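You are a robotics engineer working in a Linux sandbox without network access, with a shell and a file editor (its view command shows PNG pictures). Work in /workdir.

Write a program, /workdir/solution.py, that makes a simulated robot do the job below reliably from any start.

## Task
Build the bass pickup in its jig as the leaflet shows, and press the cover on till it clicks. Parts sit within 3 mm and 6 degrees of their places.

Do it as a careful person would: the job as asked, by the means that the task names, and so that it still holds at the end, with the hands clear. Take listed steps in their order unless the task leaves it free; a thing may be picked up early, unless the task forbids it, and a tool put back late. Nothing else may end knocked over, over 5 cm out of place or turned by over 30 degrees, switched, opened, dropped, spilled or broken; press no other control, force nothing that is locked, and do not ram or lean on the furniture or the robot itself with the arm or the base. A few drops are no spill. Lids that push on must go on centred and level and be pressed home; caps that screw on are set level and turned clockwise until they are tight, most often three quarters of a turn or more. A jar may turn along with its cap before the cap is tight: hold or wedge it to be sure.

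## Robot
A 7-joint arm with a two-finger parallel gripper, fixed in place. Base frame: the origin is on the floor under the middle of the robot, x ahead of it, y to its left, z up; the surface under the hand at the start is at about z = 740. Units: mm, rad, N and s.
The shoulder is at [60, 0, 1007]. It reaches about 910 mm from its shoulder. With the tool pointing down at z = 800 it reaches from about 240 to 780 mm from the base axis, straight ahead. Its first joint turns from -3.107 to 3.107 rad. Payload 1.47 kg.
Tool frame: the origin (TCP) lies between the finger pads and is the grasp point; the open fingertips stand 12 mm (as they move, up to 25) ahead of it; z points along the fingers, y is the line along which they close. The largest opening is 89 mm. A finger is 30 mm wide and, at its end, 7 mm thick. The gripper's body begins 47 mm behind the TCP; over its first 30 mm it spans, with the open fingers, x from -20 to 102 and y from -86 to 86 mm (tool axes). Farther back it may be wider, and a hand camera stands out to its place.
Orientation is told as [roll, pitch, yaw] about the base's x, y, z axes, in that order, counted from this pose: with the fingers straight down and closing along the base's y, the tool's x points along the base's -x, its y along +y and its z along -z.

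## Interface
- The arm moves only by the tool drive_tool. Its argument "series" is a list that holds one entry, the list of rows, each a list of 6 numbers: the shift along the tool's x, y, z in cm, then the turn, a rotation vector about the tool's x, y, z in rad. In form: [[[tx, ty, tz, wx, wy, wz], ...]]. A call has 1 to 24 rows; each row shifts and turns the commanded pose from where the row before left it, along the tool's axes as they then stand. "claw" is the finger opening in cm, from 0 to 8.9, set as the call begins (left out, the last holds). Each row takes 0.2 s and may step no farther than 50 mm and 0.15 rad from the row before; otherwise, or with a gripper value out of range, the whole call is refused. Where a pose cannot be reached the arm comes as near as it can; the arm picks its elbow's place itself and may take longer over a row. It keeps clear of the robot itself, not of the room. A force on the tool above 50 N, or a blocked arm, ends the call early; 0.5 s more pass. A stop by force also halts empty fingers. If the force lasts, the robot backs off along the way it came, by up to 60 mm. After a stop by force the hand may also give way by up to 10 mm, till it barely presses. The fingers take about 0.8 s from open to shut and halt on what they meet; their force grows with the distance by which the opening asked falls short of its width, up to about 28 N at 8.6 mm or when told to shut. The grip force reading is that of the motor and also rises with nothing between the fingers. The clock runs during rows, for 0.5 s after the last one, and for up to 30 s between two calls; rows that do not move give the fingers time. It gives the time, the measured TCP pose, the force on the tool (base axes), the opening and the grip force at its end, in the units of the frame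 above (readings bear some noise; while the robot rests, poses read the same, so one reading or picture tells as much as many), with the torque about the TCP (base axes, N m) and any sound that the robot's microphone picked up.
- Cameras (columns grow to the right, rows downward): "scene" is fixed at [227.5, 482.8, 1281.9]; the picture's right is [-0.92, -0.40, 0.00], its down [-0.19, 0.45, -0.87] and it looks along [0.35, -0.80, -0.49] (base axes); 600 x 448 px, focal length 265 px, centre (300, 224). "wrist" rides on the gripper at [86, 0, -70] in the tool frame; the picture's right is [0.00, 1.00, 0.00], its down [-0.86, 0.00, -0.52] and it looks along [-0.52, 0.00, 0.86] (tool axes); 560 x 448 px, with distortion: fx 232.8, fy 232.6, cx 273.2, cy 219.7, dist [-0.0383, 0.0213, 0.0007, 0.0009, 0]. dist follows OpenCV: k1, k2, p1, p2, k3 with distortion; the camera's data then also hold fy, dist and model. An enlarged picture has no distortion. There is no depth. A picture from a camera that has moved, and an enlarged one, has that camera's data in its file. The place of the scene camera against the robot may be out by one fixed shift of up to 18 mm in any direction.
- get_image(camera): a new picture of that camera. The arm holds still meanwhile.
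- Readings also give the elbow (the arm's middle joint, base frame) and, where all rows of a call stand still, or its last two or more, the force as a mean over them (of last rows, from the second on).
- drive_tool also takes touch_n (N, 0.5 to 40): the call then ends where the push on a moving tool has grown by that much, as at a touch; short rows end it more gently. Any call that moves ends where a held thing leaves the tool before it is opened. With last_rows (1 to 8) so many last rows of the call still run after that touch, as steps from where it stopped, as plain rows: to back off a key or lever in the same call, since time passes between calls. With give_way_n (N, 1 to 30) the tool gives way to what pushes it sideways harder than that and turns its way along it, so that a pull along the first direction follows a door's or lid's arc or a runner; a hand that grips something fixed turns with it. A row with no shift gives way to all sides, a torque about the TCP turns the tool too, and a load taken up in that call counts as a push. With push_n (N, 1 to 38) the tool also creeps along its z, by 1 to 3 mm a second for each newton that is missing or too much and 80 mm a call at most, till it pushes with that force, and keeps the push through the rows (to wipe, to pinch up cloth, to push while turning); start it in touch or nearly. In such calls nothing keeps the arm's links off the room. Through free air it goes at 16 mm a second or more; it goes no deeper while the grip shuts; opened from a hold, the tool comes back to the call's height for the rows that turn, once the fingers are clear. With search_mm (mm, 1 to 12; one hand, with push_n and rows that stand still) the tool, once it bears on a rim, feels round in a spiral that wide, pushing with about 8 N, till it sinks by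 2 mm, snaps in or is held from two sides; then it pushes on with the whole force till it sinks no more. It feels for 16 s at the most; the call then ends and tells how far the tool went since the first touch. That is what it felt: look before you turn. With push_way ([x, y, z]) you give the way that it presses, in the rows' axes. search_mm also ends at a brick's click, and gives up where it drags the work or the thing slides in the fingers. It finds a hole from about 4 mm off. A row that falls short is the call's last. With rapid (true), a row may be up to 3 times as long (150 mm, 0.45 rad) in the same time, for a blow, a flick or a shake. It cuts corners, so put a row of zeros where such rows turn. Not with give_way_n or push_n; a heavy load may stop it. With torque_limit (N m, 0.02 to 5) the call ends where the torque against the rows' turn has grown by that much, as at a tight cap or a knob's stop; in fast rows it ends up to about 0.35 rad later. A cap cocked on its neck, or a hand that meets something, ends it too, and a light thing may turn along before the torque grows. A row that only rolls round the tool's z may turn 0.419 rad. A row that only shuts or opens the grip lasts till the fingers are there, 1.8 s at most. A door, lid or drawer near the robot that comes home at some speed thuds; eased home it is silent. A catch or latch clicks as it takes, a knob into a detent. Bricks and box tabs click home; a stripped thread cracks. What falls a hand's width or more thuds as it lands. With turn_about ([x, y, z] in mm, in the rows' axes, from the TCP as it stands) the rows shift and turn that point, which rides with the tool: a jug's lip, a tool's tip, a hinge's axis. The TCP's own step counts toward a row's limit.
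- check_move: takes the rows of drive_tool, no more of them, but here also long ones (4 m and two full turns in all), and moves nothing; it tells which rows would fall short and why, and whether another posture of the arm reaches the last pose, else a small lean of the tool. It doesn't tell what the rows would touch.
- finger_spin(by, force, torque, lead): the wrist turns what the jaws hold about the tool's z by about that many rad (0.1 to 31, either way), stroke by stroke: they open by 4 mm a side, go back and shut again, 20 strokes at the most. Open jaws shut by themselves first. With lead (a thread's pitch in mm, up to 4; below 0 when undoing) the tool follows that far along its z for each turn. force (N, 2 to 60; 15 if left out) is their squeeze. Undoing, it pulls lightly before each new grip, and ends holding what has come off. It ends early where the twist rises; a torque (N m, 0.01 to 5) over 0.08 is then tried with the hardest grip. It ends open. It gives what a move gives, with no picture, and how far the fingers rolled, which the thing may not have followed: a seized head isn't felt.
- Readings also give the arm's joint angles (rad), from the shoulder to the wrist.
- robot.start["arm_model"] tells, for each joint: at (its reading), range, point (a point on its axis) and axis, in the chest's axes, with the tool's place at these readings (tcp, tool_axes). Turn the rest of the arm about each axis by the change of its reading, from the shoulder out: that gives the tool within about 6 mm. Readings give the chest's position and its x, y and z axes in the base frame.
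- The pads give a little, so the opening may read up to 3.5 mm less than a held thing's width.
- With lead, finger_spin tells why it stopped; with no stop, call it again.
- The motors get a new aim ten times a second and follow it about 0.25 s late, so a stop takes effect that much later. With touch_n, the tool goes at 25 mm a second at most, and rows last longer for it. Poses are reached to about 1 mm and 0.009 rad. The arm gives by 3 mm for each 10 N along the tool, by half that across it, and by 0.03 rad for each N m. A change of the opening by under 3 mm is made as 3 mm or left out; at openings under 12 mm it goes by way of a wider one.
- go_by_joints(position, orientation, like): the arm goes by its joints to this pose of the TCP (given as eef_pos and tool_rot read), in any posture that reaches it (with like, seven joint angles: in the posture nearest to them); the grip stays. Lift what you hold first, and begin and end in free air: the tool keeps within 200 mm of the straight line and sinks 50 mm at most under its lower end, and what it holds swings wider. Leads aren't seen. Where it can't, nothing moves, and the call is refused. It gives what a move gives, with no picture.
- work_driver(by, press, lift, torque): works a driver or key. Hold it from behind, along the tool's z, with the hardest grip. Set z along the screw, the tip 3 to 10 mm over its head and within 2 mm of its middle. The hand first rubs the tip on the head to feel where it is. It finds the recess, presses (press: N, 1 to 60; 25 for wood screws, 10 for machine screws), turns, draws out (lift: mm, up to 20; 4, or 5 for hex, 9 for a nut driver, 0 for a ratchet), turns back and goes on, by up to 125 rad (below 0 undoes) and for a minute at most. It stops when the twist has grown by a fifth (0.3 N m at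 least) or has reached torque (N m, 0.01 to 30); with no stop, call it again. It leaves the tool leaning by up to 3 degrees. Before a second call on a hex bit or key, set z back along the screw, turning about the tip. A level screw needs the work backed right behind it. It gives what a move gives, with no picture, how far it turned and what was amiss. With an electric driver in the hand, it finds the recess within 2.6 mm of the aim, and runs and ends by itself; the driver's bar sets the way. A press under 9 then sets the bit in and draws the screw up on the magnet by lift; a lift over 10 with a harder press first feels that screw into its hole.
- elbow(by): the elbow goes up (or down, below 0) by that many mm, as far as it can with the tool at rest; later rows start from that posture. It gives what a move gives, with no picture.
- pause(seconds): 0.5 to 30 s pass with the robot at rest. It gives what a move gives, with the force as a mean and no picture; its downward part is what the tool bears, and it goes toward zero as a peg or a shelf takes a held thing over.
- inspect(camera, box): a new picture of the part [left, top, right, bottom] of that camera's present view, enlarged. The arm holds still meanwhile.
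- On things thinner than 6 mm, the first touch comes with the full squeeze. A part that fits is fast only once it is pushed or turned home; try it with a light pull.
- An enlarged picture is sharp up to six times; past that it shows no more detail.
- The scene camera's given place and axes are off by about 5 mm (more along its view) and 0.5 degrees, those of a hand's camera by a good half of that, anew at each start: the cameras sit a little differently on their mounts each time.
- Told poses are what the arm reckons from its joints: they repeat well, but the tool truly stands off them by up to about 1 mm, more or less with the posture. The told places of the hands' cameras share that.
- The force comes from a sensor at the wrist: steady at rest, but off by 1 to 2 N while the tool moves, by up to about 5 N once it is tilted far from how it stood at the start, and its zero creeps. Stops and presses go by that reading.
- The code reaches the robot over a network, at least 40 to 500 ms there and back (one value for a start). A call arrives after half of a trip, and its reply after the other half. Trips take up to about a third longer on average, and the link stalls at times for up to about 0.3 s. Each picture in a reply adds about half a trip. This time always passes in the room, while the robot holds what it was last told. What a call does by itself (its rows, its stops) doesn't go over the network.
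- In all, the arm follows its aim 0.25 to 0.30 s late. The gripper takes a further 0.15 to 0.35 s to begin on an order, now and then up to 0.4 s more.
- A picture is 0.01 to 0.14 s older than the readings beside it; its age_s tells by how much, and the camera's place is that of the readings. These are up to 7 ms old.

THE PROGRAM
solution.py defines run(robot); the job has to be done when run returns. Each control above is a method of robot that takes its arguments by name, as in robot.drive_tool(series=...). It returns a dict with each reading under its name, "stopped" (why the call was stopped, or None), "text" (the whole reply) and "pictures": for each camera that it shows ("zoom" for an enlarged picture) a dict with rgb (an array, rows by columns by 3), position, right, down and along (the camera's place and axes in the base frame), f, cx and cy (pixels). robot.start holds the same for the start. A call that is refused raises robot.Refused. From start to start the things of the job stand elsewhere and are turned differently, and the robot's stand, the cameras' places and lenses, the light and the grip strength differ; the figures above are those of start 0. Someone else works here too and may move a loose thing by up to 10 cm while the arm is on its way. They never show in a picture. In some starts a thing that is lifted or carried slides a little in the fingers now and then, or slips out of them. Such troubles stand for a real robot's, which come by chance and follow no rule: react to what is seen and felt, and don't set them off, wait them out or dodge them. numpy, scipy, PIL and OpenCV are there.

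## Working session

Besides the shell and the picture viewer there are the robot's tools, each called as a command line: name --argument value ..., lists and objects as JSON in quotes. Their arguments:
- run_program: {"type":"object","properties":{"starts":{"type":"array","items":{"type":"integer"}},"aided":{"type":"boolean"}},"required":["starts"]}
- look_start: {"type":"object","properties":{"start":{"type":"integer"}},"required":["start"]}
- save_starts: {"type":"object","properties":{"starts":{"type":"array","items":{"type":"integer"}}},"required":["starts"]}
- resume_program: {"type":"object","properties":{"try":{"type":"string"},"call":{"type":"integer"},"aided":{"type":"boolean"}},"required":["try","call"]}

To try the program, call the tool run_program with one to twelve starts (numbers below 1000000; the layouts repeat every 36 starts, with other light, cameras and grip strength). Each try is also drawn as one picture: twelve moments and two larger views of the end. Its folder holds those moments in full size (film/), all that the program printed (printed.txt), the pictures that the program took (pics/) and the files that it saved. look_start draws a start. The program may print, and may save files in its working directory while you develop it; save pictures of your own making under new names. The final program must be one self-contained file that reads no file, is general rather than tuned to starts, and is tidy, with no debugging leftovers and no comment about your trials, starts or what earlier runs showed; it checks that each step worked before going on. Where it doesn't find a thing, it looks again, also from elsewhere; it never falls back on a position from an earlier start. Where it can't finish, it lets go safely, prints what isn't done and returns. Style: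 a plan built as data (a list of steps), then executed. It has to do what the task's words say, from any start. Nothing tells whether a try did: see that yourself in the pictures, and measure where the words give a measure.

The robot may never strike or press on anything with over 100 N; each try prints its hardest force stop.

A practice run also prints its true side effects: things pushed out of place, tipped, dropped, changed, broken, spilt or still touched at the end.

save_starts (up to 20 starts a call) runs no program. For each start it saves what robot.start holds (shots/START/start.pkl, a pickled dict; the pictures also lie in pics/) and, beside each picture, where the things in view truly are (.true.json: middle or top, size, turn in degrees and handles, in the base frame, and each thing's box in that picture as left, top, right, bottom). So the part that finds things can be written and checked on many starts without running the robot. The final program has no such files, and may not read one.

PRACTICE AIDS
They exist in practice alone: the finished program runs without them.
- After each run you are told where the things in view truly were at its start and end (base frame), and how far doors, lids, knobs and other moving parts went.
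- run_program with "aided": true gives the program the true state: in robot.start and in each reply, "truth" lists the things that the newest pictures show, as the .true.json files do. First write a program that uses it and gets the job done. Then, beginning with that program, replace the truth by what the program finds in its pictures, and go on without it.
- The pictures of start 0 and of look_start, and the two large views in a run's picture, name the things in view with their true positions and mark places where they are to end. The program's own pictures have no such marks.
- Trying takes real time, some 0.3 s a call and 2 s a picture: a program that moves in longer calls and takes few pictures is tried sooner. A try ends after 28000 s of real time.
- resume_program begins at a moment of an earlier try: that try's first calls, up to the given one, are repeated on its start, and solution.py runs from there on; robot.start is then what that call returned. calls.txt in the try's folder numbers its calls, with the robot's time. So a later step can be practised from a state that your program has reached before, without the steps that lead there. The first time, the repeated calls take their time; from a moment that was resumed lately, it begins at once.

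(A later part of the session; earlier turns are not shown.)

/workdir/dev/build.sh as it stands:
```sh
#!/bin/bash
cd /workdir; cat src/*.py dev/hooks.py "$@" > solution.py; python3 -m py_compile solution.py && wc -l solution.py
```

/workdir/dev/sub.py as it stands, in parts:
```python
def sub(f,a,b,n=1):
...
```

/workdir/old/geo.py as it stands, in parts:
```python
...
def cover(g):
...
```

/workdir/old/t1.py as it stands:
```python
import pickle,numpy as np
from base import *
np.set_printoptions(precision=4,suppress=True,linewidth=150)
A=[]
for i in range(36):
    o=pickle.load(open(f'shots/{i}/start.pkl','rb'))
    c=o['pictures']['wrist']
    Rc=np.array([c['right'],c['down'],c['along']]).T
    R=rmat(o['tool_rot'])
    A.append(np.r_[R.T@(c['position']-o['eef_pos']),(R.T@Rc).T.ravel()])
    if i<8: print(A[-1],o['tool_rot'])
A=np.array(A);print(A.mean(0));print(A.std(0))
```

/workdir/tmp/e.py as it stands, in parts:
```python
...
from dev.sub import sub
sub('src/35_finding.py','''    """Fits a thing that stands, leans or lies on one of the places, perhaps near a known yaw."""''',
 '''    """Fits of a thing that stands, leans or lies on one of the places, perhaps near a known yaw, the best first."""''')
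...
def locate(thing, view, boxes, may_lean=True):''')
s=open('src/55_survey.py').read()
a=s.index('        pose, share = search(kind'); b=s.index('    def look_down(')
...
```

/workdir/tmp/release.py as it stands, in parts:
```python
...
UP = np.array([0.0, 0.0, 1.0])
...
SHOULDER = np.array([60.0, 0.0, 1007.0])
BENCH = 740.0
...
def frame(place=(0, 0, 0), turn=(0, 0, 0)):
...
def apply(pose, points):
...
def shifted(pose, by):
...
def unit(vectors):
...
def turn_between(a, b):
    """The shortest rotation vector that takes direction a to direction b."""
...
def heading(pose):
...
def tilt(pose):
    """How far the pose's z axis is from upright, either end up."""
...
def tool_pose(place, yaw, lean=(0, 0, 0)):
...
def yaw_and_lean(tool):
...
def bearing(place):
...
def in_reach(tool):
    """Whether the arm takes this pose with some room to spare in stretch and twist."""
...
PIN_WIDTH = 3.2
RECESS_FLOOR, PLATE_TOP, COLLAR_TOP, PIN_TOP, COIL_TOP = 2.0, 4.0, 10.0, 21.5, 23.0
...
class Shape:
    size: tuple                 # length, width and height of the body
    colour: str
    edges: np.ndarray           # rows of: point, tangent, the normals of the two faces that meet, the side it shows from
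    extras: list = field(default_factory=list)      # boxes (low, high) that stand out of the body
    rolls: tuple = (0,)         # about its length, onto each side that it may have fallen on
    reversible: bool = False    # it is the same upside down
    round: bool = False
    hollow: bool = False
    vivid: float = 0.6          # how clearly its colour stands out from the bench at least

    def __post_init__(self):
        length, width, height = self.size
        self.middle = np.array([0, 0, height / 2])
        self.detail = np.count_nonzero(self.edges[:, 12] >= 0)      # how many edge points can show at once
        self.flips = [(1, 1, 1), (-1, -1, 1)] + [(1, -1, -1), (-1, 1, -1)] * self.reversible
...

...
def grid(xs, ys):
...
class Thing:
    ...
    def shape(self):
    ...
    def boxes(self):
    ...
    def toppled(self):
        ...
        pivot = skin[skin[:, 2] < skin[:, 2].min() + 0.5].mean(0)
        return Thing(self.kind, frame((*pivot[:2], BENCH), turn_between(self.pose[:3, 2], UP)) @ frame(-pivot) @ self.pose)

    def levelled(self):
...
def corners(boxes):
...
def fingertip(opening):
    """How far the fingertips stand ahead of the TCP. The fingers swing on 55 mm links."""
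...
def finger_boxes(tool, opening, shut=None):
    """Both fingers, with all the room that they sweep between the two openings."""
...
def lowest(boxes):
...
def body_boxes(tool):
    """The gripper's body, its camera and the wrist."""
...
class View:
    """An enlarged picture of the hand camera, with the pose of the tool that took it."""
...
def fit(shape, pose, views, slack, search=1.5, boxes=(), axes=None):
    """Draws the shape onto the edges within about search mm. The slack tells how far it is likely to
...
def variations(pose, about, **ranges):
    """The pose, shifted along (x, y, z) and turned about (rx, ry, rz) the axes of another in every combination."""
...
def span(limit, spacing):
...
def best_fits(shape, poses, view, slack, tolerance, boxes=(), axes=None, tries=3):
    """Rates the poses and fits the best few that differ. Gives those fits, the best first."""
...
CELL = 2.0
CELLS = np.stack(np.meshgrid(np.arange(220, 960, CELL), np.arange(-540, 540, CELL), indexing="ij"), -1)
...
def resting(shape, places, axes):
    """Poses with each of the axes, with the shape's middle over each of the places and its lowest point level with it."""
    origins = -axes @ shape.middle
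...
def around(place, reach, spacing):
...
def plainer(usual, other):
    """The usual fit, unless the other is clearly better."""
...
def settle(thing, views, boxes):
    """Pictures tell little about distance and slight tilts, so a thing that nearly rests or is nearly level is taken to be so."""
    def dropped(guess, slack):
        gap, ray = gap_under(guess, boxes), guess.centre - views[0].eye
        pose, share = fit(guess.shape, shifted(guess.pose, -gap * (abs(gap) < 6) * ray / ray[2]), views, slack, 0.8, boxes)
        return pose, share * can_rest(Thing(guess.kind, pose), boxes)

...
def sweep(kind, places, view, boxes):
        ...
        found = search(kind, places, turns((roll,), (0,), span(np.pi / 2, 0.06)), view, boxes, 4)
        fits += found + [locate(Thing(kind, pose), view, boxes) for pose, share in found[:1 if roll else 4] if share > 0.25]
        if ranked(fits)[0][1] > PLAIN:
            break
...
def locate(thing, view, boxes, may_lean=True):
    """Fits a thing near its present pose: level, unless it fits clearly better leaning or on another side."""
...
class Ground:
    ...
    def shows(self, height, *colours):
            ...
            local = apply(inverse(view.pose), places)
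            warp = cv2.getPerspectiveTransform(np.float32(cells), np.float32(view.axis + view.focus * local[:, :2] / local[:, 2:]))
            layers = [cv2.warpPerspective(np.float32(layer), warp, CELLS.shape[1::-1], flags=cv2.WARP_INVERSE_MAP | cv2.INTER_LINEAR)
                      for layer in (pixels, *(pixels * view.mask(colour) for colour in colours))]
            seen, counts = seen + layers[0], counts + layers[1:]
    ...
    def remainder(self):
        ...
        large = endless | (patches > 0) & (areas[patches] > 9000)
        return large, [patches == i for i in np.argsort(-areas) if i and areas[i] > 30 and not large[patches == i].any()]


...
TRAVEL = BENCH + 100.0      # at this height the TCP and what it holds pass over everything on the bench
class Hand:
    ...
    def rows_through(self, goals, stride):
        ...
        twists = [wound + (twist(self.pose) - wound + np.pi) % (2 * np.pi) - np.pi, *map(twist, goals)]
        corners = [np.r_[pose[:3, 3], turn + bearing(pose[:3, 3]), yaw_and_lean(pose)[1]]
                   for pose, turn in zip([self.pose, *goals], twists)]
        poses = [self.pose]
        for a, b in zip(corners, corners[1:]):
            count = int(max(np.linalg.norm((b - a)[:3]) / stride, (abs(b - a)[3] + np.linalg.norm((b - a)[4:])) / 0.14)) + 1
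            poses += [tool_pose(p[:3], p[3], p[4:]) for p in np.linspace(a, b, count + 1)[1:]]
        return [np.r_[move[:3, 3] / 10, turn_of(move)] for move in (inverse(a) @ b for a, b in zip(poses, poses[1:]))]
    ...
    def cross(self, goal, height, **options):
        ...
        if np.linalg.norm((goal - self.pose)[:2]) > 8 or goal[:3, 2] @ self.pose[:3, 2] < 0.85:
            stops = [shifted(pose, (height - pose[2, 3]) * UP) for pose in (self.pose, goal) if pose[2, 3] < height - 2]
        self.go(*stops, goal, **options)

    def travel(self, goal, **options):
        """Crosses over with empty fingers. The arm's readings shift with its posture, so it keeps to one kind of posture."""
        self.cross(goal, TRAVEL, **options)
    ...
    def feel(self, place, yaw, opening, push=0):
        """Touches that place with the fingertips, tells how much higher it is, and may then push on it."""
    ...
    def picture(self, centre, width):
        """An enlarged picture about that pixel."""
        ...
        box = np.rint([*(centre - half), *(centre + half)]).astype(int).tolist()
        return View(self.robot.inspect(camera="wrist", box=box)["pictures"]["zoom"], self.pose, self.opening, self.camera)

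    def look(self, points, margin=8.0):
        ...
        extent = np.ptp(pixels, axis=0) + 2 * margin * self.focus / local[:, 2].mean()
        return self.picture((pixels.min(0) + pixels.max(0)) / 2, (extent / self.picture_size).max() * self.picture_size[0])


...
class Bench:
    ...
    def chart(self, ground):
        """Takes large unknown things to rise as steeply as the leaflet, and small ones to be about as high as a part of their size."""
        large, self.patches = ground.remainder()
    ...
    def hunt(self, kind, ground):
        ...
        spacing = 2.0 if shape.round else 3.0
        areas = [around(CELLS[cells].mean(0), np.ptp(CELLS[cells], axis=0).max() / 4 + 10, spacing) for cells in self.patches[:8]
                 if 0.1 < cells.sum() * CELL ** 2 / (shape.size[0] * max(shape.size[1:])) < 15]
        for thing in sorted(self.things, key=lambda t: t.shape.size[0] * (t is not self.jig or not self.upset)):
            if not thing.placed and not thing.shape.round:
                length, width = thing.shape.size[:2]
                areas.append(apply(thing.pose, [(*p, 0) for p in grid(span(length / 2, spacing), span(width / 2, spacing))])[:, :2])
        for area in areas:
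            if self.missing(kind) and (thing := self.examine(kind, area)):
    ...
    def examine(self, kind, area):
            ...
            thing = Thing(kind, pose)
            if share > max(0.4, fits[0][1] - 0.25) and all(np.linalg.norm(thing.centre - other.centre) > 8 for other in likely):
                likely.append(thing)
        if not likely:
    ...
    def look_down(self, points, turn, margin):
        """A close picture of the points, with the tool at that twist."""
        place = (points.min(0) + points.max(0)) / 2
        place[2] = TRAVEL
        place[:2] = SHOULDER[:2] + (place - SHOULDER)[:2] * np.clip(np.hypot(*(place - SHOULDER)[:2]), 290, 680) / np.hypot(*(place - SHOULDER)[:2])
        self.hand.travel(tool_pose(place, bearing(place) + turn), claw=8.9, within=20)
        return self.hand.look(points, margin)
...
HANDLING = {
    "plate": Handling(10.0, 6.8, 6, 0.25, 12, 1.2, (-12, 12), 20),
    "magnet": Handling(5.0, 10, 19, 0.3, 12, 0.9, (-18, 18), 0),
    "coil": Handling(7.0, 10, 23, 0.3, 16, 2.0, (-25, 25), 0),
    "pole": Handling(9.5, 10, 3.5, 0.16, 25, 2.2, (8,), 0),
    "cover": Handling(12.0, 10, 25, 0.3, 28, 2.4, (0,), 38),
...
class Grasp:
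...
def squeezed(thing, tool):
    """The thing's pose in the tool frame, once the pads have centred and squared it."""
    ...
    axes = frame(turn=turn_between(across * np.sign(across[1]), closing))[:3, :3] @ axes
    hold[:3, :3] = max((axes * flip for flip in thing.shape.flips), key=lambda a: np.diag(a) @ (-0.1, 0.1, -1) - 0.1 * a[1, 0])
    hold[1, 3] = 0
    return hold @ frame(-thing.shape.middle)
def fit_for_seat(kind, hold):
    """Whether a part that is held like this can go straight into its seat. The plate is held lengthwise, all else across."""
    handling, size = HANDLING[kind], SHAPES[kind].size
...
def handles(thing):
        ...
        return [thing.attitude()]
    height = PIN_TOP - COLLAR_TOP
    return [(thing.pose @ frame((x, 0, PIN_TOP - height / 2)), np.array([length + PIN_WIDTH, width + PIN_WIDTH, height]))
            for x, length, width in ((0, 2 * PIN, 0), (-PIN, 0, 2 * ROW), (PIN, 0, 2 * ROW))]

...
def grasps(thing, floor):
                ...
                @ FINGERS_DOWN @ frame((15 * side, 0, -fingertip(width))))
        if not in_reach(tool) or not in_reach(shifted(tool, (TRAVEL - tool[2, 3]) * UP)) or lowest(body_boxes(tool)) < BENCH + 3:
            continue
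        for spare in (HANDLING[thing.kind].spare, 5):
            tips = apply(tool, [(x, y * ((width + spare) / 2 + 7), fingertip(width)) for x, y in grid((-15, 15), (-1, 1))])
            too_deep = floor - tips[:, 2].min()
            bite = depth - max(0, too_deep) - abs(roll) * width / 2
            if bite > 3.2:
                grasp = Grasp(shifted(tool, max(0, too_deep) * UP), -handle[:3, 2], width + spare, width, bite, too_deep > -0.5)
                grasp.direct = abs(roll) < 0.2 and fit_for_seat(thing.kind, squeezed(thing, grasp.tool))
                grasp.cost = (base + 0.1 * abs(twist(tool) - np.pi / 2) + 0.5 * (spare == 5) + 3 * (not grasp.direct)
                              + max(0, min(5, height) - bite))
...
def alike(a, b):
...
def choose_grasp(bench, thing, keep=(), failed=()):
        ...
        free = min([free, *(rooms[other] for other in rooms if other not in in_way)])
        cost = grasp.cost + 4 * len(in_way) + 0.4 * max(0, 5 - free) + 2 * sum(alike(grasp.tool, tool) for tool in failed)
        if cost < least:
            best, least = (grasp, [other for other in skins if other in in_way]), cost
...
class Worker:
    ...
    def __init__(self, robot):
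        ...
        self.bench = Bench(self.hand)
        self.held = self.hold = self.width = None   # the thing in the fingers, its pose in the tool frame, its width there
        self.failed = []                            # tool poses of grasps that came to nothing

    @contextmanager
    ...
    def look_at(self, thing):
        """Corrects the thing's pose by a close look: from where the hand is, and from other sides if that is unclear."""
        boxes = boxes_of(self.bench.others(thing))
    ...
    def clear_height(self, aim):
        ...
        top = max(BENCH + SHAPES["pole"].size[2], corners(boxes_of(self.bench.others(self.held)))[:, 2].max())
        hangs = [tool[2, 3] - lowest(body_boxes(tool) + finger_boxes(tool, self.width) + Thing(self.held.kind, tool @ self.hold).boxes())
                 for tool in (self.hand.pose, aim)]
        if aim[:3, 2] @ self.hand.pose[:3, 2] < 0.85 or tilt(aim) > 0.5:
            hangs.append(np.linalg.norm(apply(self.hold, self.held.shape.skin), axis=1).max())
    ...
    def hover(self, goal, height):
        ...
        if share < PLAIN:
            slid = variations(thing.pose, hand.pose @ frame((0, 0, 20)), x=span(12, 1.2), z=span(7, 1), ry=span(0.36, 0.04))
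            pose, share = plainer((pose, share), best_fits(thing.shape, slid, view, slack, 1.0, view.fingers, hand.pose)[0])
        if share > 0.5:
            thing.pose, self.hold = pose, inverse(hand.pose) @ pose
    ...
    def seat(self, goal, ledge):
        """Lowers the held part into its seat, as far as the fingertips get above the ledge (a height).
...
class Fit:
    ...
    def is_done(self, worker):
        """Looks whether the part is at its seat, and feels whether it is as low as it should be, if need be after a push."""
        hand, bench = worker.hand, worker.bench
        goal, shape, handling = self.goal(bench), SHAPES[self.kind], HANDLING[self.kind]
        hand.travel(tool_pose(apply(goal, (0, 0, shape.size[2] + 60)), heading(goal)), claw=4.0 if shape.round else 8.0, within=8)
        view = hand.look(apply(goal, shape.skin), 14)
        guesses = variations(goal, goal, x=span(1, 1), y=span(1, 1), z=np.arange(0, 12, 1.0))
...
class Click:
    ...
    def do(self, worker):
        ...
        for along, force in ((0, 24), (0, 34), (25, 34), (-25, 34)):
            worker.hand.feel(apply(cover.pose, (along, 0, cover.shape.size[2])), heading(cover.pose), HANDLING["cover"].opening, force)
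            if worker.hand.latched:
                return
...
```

```bash
cd /workdir && cp -r src old/src_f && cat dev/sub.py && cat > tmp/tidy.py <<'EOF'
import sys; sys.path.insert(0,'dev')
from sub import sub
sub('20_shapes.py','''    edges: np.ndarray           # rows of: point, tangent, the normals of the two faces that meet, the side it shows from
''','''    edges: np.ndarray           # rows of: point, tangent, normals of the two faces that meet, side it shows from
''')
sub('20_shapes.py','''        return Thing(self.kind, frame((*pivot[:2], BENCH), turn_between(self.pose[:3, 2], UP)) @ frame(-pivot) @ self.pose)
''','''        fall = frame((*pivot[:2], BENCH), turn_between(self.pose[:3, 2], UP)) @ frame(-pivot)
        return Thing(self.kind, fall @ self.pose)
''')
f='35_finding.py'
sub(f,'''"""Poses with each of the axes, with the shape's middle over each of the places and its lowest point level with it."""''','''"""Poses with each of the axes at each of the places: the middle over it, the lowest point level with it."""''')
sub(f,'''    """Pictures tell little about distance and slight tilts, so a thing that nearly rests or is nearly level is taken to be so."""
''','''    """Takes a thing that nearly rests or is nearly level to be so: pictures tell little of distance and slight tilt."""
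''')
sub(f,'''        pose, share = fit(guess.shape, shifted(guess.pose, -gap * (abs(gap) < 6) * ray / ray[2]), views, slack, 0.8, boxes)
''','''        lowered = shifted(guess.pose, -gap * (abs(gap) < 6) * ray / ray[2])
        pose, share = fit(guess.shape, lowered, views, slack, 0.8, boxes)
''')
sub(f,'''        fits += found + [locate(Thing(kind, pose), view, boxes) for pose, share in found[:1 if roll else 4] if share > 0.25]
''','''        hopeful = [Thing(kind, pose) for pose, share in found[:1 if roll else 4] if share > 0.25]
        fits += found + [locate(thing, view, boxes) for thing in hopeful]
''')
sub(f,'''            warp = cv2.getPerspectiveTransform(np.float32(cells), np.float32(view.axis + view.focus * local[:, :2] / local[:, 2:]))
            layers = [cv2.warpPerspective(np.float32(layer), warp, CELLS.shape[1::-1], flags=cv2.WARP_INVERSE_MAP | cv2.INTER_LINEAR)
''','''            spots = view.axis + view.focus * local[:, :2] / local[:, 2:]
            warp = cv2.getPerspectiveTransform(np.float32(cells), np.float32(spots))
            layers = [cv2.warpPerspective(np.float32(layer), warp, CELLS.shape[1::-1],
                                          flags=cv2.WARP_INVERSE_MAP | cv2.INTER_LINEAR)
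''')
sub(f,'''        return large, [patches == i for i in np.argsort(-areas) if i and areas[i] > 30 and not large[patches == i].any()]
''','''        small = [patches == i for i in np.argsort(-areas) if i and areas[i] > 30]
        return large, [cells for cells in small if not large[cells].any()]
''')
f='40_hand.py'
sub(f,'''            count = int(max(np.linalg.norm((b - a)[:3]) / stride, (abs(b - a)[3] + np.linalg.norm((b - a)[4:])) / 0.14)) + 1
''','''            length, angle = np.linalg.norm((b - a)[:3]), abs(b - a)[3] + np.linalg.norm((b - a)[4:])
            count = int(max(length / stride, angle / 0.14)) + 1
''')
sub(f,'''        corners = [np.r_[pose[:3, 3], turn + bearing(pose[:3, 3]), yaw_and_lean(pose)[1]]
                   for pose, turn in zip([self.pose, *goals], twists)]
        poses = [self.pose]
        for a, b in zip(corners, corners[1:]):
''','''        stops = [np.r_[pose[:3, 3], turn + bearing(pose[:3, 3]), yaw_and_lean(pose)[1]]
                 for pose, turn in zip([self.pose, *goals], twists)]
        poses = [self.pose]
        for a, b in zip(stops, stops[1:]):
''')
sub(f,'''            stops = [shifted(pose, (height - pose[2, 3]) * UP) for pose in (self.pose, goal) if pose[2, 3] < height - 2]
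''','''            stops = [shifted(pose, (height - pose[2, 3]) * UP) for pose in (self.pose, goal) if pose[2, 3] < height - 2]
''')
sub(f,'''"""Crosses over with empty fingers. The arm's readings shift with its posture, so it keeps to one kind of posture."""''','''"""Crosses over with empty fingers. The readings shift with the arm's posture, so it keeps to one kind."""''')
sub(f,'''        return View(self.robot.inspect(camera="wrist", box=box)["pictures"]["zoom"], self.pose, self.opening, self.camera)
''','''        picture = self.robot.inspect(camera="wrist", box=box)["pictures"]["zoom"]
        return View(picture, self.pose, self.opening, self.camera)
''')
sub(f,'''        return self.picture((pixels.min(0) + pixels.max(0)) / 2, (extent / self.picture_size).max() * self.picture_size[0])
''','''        width = (extent / self.picture_size).max() * self.picture_size[0]
        return self.picture((pixels.min(0) + pixels.max(0)) / 2, width)
''')
f='55_survey.py'
sub(f,'''"""Takes large unknown things to rise as steeply as the leaflet, and small ones to be about as high as a part of their size."""''','''"""Takes large unknown things to rise as steeply as the leaflet, small ones as high as a part of their size."""''')
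sub(f,'''        areas = [around(CELLS[cells].mean(0), np.ptp(CELLS[cells], axis=0).max() / 4 + 10, spacing) for cells in self.patches[:8]
                 if 0.1 < cells.sum() * CELL ** 2 / (shape.size[0] * max(shape.size[1:])) < 15]
''','''        patches = [CELLS[cells] for cells in self.patches[:8]]
        areas = [around(patch.mean(0), np.ptp(patch, axis=0).max() / 4 + 10, spacing) for patch in patches
                 if 0.1 < len(patch) * CELL ** 2 / (shape.size[0] * max(shape.size[1:])) < 15]
''')
sub(f,'''                length, width = thing.shape.size[:2]
                areas.append(apply(thing.pose, [(*p, 0) for p in grid(span(length / 2, spacing), span(width / 2, spacing))])[:, :2])
''','''                spots = grid(*(span(side / 2, spacing) for side in thing.shape.size[:2]))
                areas.append(apply(thing.pose, [(x, y, 0) for x, y in spots])[:, :2])
''')
sub(f,'''            if share > max(0.4, fits[0][1] - 0.25) and all(np.linalg.norm(thing.centre - other.centre) > 8 for other in likely):
''','''            apart = all(np.linalg.norm(thing.centre - other.centre) > 8 for other in likely)
            if apart and share > max(0.4, fits[0][1] - 0.25):
''')
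sub(f,'''        place = (points.min(0) + points.max(0)) / 2
        place[2] = TRAVEL
        place[:2] = SHOULDER[:2] + (place - SHOULDER)[:2] * np.clip(np.hypot(*(place - SHOULDER)[:2]), 290, 680) / np.hypot(*(place - SHOULDER)[:2])
''','''        out = ((points.min(0) + points.max(0)) / 2 - SHOULDER)[:2]
        place = (*(SHOULDER[:2] + unit(out) * np.clip(np.linalg.norm(out), 290, 680)), TRAVEL)
''')
f='60_grasps.py'
sub(f,'''    hold[:3, :3] = max((axes * flip for flip in thing.shape.flips), key=lambda a: np.diag(a) @ (-0.1, 0.1, -1) - 0.1 * a[1, 0])
''','''    namings = [axes * flip for flip in thing.shape.flips]
    hold[:3, :3] = max(namings, key=lambda a: np.diag(a) @ (-0.1, 0.1, -1) - 0.1 * a[1, 0])
''')
sub(f,'''"""Whether a part that is held like this can go straight into its seat. The plate is held lengthwise, all else across."""''','''"""Whether a part held like this can go straight into its seat. The plate is held lengthwise, all else across."""''')
sub(f,'''    height = PIN_TOP - COLLAR_TOP
    return [(thing.pose @ frame((x, 0, PIN_TOP - height / 2)), np.array([length + PIN_WIDTH, width + PIN_WIDTH, height]))
''','''    height, level = PIN_TOP - COLLAR_TOP, (PIN_TOP + COLLAR_TOP) / 2
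    return [(thing.pose @ frame((x, 0, level)), np.array([length + PIN_WIDTH, width + PIN_WIDTH, height]))
''')
sub(f,'''        if not in_reach(tool) or not in_reach(shifted(tool, (TRAVEL - tool[2, 3]) * UP)) or lowest(body_boxes(tool)) < BENCH + 3:
            continue
        for spare in (HANDLING[thing.kind].spare, 5):
            tips = apply(tool, [(x, y * ((width + spare) / 2 + 7), fingertip(width)) for x, y in grid((-15, 15), (-1, 1))])
''','''        above = shifted(tool, (TRAVEL - tool[2, 3]) * UP)
        if not in_reach(tool) or not in_reach(above) or lowest(body_boxes(tool)) < BENCH + 3:
            continue
        for spare in (HANDLING[thing.kind].spare, 5):
            opening = width + spare
            tips = apply(tool, [(x, y * (opening / 2 + 7), fingertip(width)) for x, y in grid((-15, 15), (-1, 1))])
''')
sub(f,'''                grasp = Grasp(shifted(tool, max(0, too_deep) * UP), -handle[:3, 2], width + spare, width, bite, too_deep > -0.5)
                grasp.direct = abs(roll) < 0.2 and fit_for_seat(thing.kind, squeezed(thing, grasp.tool))
''','''                raised = shifted(tool, max(0, too_deep) * UP)
                grasp = Grasp(raised, -handle[:3, 2], opening, width, bite, too_deep > -0.5)
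                grasp.direct = abs(roll) < 0.2 and fit_for_seat(thing.kind, squeezed(thing, raised))
''')
sub(f,'''        cost = grasp.cost + 4 * len(in_way) + 0.4 * max(0, 5 - free) + 2 * sum(alike(grasp.tool, tool) for tool in failed)
''','''        failures = sum(alike(grasp.tool, tool) for tool in failed)
        cost = grasp.cost + 4 * len(in_way) + 0.4 * max(0, 5 - free) + 2 * failures
''')
f='70_work.py'
sub(f,'''        self.held = self.hold = self.width = None   # the thing in the fingers, its pose in the tool frame, its width there
        self.failed = []                            # tool poses of grasps that came to nothing
''','''        self.held = None        # the thing in the fingers ...
        self.hold = None        # ... its pose in the tool frame ...
        self.width = None       # ... and its width between the pads
        self.failed = []        # tool poses of grasps that came to nothing
''')
sub(f,'''"""Corrects the thing's pose by a close look: from where the hand is, and from other sides if that is unclear."""''','''"""Corrects the thing's pose by a close look: from where the hand is, and from other sides if in doubt."""''')
sub(f,'''        hangs = [tool[2, 3] - lowest(body_boxes(tool) + finger_boxes(tool, self.width) + Thing(self.held.kind, tool @ self.hold).boxes())
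                 for tool in (self.hand.pose, aim)]
''','''        hangs = []
        for tool in (self.hand.pose, aim):
            load = Thing(self.held.kind, tool @ self.hold)
            hangs.append(tool[2, 3] - lowest(body_boxes(tool) + finger_boxes(tool, self.width) + load.boxes()))
''')
sub(f,'''            slid = variations(thing.pose, hand.pose @ frame((0, 0, 20)), x=span(12, 1.2), z=span(7, 1), ry=span(0.36, 0.04))
            pose, share = plainer((pose, share), best_fits(thing.shape, slid, view, slack, 1.0, view.fingers, hand.pose)[0])
''','''            pads = hand.pose @ frame((0, 0, 20))
            slid = variations(thing.pose, pads, x=span(12, 1.2), z=span(7, 1), ry=span(0.36, 0.04))
            fits = best_fits(thing.shape, slid, view, slack, 1.0, view.fingers, hand.pose)
            pose, share = plainer((pose, share), fits[0])
''')
f='80_plan.py'
sub(f,'''"""Looks whether the part is at its seat, and feels whether it is as low as it should be, if need be after a push."""''','''"""Looks whether the part is at its seat, and feels whether it is right down, if need be after a push."""''')
sub(f,'''        hand.travel(tool_pose(apply(goal, (0, 0, shape.size[2] + 60)), heading(goal)), claw=4.0 if shape.round else 8.0, within=8)
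''','''        above = tool_pose(apply(goal, (0, 0, shape.size[2] + 60)), heading(goal))
        hand.travel(above, claw=4.0 if shape.round else 8.0, within=8)
''')
sub(f,'''            worker.hand.feel(apply(cover.pose, (along, 0, cover.shape.size[2])), heading(cover.pose), HANDLING["cover"].opening, force)
''','''            top = apply(cover.pose, (along, 0, cover.shape.size[2]))
            worker.hand.feel(top, heading(cover.pose), HANDLING["cover"].opening, force)
''')
EOF
python3 tmp/tidy.py; awk 'length>120 && !/say\(|note\(/ {print FILENAME":"FNR":"$0}' src/*.py; python3 dev/release.py tmp/rel.py
```

```text
def sub(f,a,b,n=1):
    s=open(f).read(); assert a in s,(f,a); assert n==0 or s.count(a)==n,(f,a,s.count(a)); open(f,'w').write(s.replace(a,b))
src/20_shapes.py:19:    edges: np.ndarray           # rows of: point, tangent, the normals of the two faces that meet, the side it shows from
src/20_shapes.py:192:        return Thing(self.kind, frame((*pivot[:2], BENCH), turn_between(self.pose[:3, 2], UP)) @ frame(-pivot) @ self.pose)
src/35_finding.py:15:    """Poses with each of the axes, with the shape's middle over each of the places and its lowest point level with it."""
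src/35_finding.py:45:    """Pictures tell little about distance and slight tilts, so a thing that nearly rests or is nearly level is taken to be so."""
src/35_finding.py:48:        pose, share = fit(guess.shape, shifted(guess.pose, -gap * (abs(gap) < 6) * ray / ray[2]), views, slack, 0.8, boxes)
src/35_finding.py:80:        fits += found + [locate(Thing(kind, pose), view, boxes) for pose, share in found[:1 if roll else 4] if share > 0.25]
src/35_finding.py:141:            warp = cv2.getPerspectiveTransform(np.float32(cells), np.float32(view.axis + view.focus * local[:, :2] / local[:, 2:]))
src/35_finding.py:142:            layers = [cv2.warpPerspective(np.float32(layer), warp, CELLS.shape[1::-1], flags=cv2.WARP_INVERSE_MAP | cv2.INTER_LINEAR)
src/35_finding.py:201:        return large, [patches == i for i in np.argsort(-areas) if i and areas[i] > 30 and not large[patches == i].any()]
src/40_hand.py:53:            count = int(max(np.linalg.norm((b - a)[:3]) / stride, (abs(b - a)[3] + np.linalg.norm((b - a)[4:])) / 0.14)) + 1
src/40_hand.py:83:        """Crosses over with empty fingers. The arm's readings shift with its posture, so it keeps to one kind of posture."""
src/40_hand.py:136:        return View(self.robot.inspect(camera="wrist", box=box)["pictures"]["zoom"], self.pose, self.opening, self.camera)
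src/40_hand.py:143:        return self.picture((pixels.min(0) + pixels.max(0)) / 2, (extent / self.picture_size).max() * self.picture_size[0])
src/55_survey.py:67:        """Takes large unknown things to rise as steeply as the leaflet, and small ones to be about as high as a part of their size."""
src/55_survey.py:78:        areas = [around(CELLS[cells].mean(0), np.ptp(CELLS[cells], axis=0).max() / 4 + 10, spacing) for cells in self.patches[:8]
src/55_survey.py:83:                areas.append(apply(thing.pose, [(*p, 0) for p in grid(span(length / 2, spacing), span(width / 2, spacing))])[:, :2])
src/55_survey.py:98:            if share > max(0.4, fits[0][1] - 0.25) and all(np.linalg.norm(thing.centre - other.centre) > 8 for other in likely):
src/55_survey.py:114:        place[:2] = SHOULDER[:2] + (place - SHOULDER)[:2] * np.clip(np.hypot(*(place - SHOULDER)[:2]), 290, 680) / np.hypot(*(place - SHOULDER)[:2])
src/60_grasps.py:48:    hold[:3, :3] = max((axes * flip for flip in thing.shape.flips), key=lambda a: np.diag(a) @ (-0.1, 0.1, -1) - 0.1 * a[1, 0])
src/60_grasps.py:54:    """Whether a part that is held like this can go straight into its seat. The plate is held lengthwise, all else across."""
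src/60_grasps.py:68:    return [(thing.pose @ frame((x, 0, PIN_TOP - height / 2)), np.array([length + PIN_WIDTH, width + PIN_WIDTH, height]))
src/60_grasps.py:109:        if not in_reach(tool) or not in_reach(shifted(tool, (TRAVEL - tool[2, 3]) * UP)) or lowest(body_boxes(tool)) < BENCH + 3:
src/60_grasps.py:112:            tips = apply(tool, [(x, y * ((width + spare) / 2 + 7), fingertip(width)) for x, y in grid((-15, 15), (-1, 1))])
src/60_grasps.py:116:                grasp = Grasp(shifted(tool, max(0, too_deep) * UP), -handle[:3, 2], width + spare, width, bite, too_deep > -0.5)
src/60_grasps.py:167:        cost = grasp.cost + 4 * len(in_way) + 0.4 * max(0, 5 - free) + 2 * sum(alike(grasp.tool, tool) for tool in failed)
src/70_work.py:11:        self.held = self.hold = self.width = None   # the thing in the fingers, its pose in the tool frame, its width there
src/70_work.py:48:        """Corrects the thing's pose by a close look: from where the hand is, and from other sides if that is unclear."""
src/70_work.py:83:        hangs = [tool[2, 3] - lowest(body_boxes(tool) + finger_boxes(tool, self.width) + Thing(self.held.kind, tool @ self.hold).boxes())
src/70_work.py:103:            slid = variations(thing.pose, hand.pose @ frame((0, 0, 20)), x=span(12, 1.2), z=span(7, 1), ry=span(0.36, 0.04))
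src/70_work.py:104:            pose, share = plainer((pose, share), best_fits(thing.shape, slid, view, slack, 1.0, view.fingers, hand.pose)[0])
src/80_plan.py:37:        """Looks whether the part is at its seat, and feels whether it is as low as it should be, if need be after a push."""
src/80_plan.py:40:        hand.travel(tool_pose(apply(goal, (0, 0, shape.size[2] + 60)), heading(goal)), claw=4.0 if shape.round else 8.0, within=8)
src/80_plan.py:66:            worker.hand.feel(apply(cover.pose, (along, 0, cover.shape.size[2])), heading(cover.pose), HANDLING["cover"].opening, force)
unused {'_', 'run', '__post_init__', '__init__'} lines 1545 long [(611, 130), (707, 131), (708, 133), (1019, 135), (1030, 129), (1035, 132), (1049, 128), (1062, 148), (1120, 127), (1181, 129), (1188, 128), (1340, 137), (1469, 130), (1493, 135)]Traceback (most recent call last):
  File "/workdir/tmp/tidy.py", line 3, in <module>
    sub('20_shapes.py','''    edges: np.ndarray           # rows of: point, tangent, the normals of the two faces that meet, the side it shows from
    ~~~^^^^^^^^^^^^^^^^^^^^^^^^^^^^^^^^^^^^^^^^^^^^^^^^^^^^^^^^^^^^^^^^^^^^^^^^^^^^^^^^^^^^^^^^^^^^^^^^^^^^^^^^^^^^^^^^^^^^^^^^^^^^^^^^^^^^^^^^^^^^
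    ''','''    edges: np.ndarray           # rows of: point, tangent, normals of the two faces that meet, side it shows from
    ^^^^^^^^^^^^^^^^^^^^^^^^^^^^^^^^^^^^^^^^^^^^^^^^^^^^^^^^^^^^^^^^^^^^^^^^^^^^^^^^^^^^^^^^^^^^^^^^^^^^^^^^^^^^^^^^^^^^^^^^
    ''')
    ^^^^
  File "/workdir/dev/sub.py", line 2, in sub
    s=open(f).read(); assert a in s,(f,a); assert n==0 or s.count(a)==n,(f,a,s.count(a)); open(f,'w').write(s.replace(a,b))
      ~~~~^^^
FileNotFoundError: [Errno 2] No such file or directory: '20_shapes.py'
```

```bash
cd /workdir && sed -i "s#^import sys; sys.path.insert(0,'dev')#import sys,os; sys.path.insert(0,'/workdir/dev'); os.chdir('/workdir/src')#" tmp/tidy.py && python3 tmp/tidy.py; awk 'length>120 && !/say\(|note\(/ {print FILENAME":"FNR":"$0}' src/*.py; python3 dev/release.py tmp/rel.py; dev/build.sh; time python3 tmp/t1.py; ls runs | tail -12
```

```text
unused {'_', 'run', '__post_init__', '__init__'} lines 1568 long []
1635 solution.py
020_start58 195 0.8 [0.8, 0.8, 0.33, 0.31] [647.92 -49.86 769.97] yaw 89.6 tilt 21.5 0.93 35.0s
020_start58 223 0.8 [0.8, 0.44, 0.42, 0.41] [647.99 -49.9  770.1 ] yaw 89.7 tilt 21.2 0.93 89.3s
020_start43 188 0.76 [0.76, 0.76, 0.76, 0.76] [ 719.38 -165.96  761.99] yaw 89.3 tilt 0.1 -1.0 38.6s
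019_start39 73 0.99 [0.99, 0.99, 0.74, 0.73] [446.  -51.  761.5] yaw 44.2 tilt 0.0 -1.0 12.6s
020_start56 199 0.51 0.82 [ 384.58 -207.8   746.  ] yaw 53.6 tilt 90.0 3.6s
020_start49 102 0.58 0.92 [541.79 -75.56 759.01] yaw -74.1 tilt 3.2 4.4s
024_start85
024_start86
024_start96
024_start99
025_start110
025_start112
025_start114
025_start116
025_start119
025_start123
025_start125
025_start126
real	3m28.038s
user	4m1.289s
sys	0m6.931s
```

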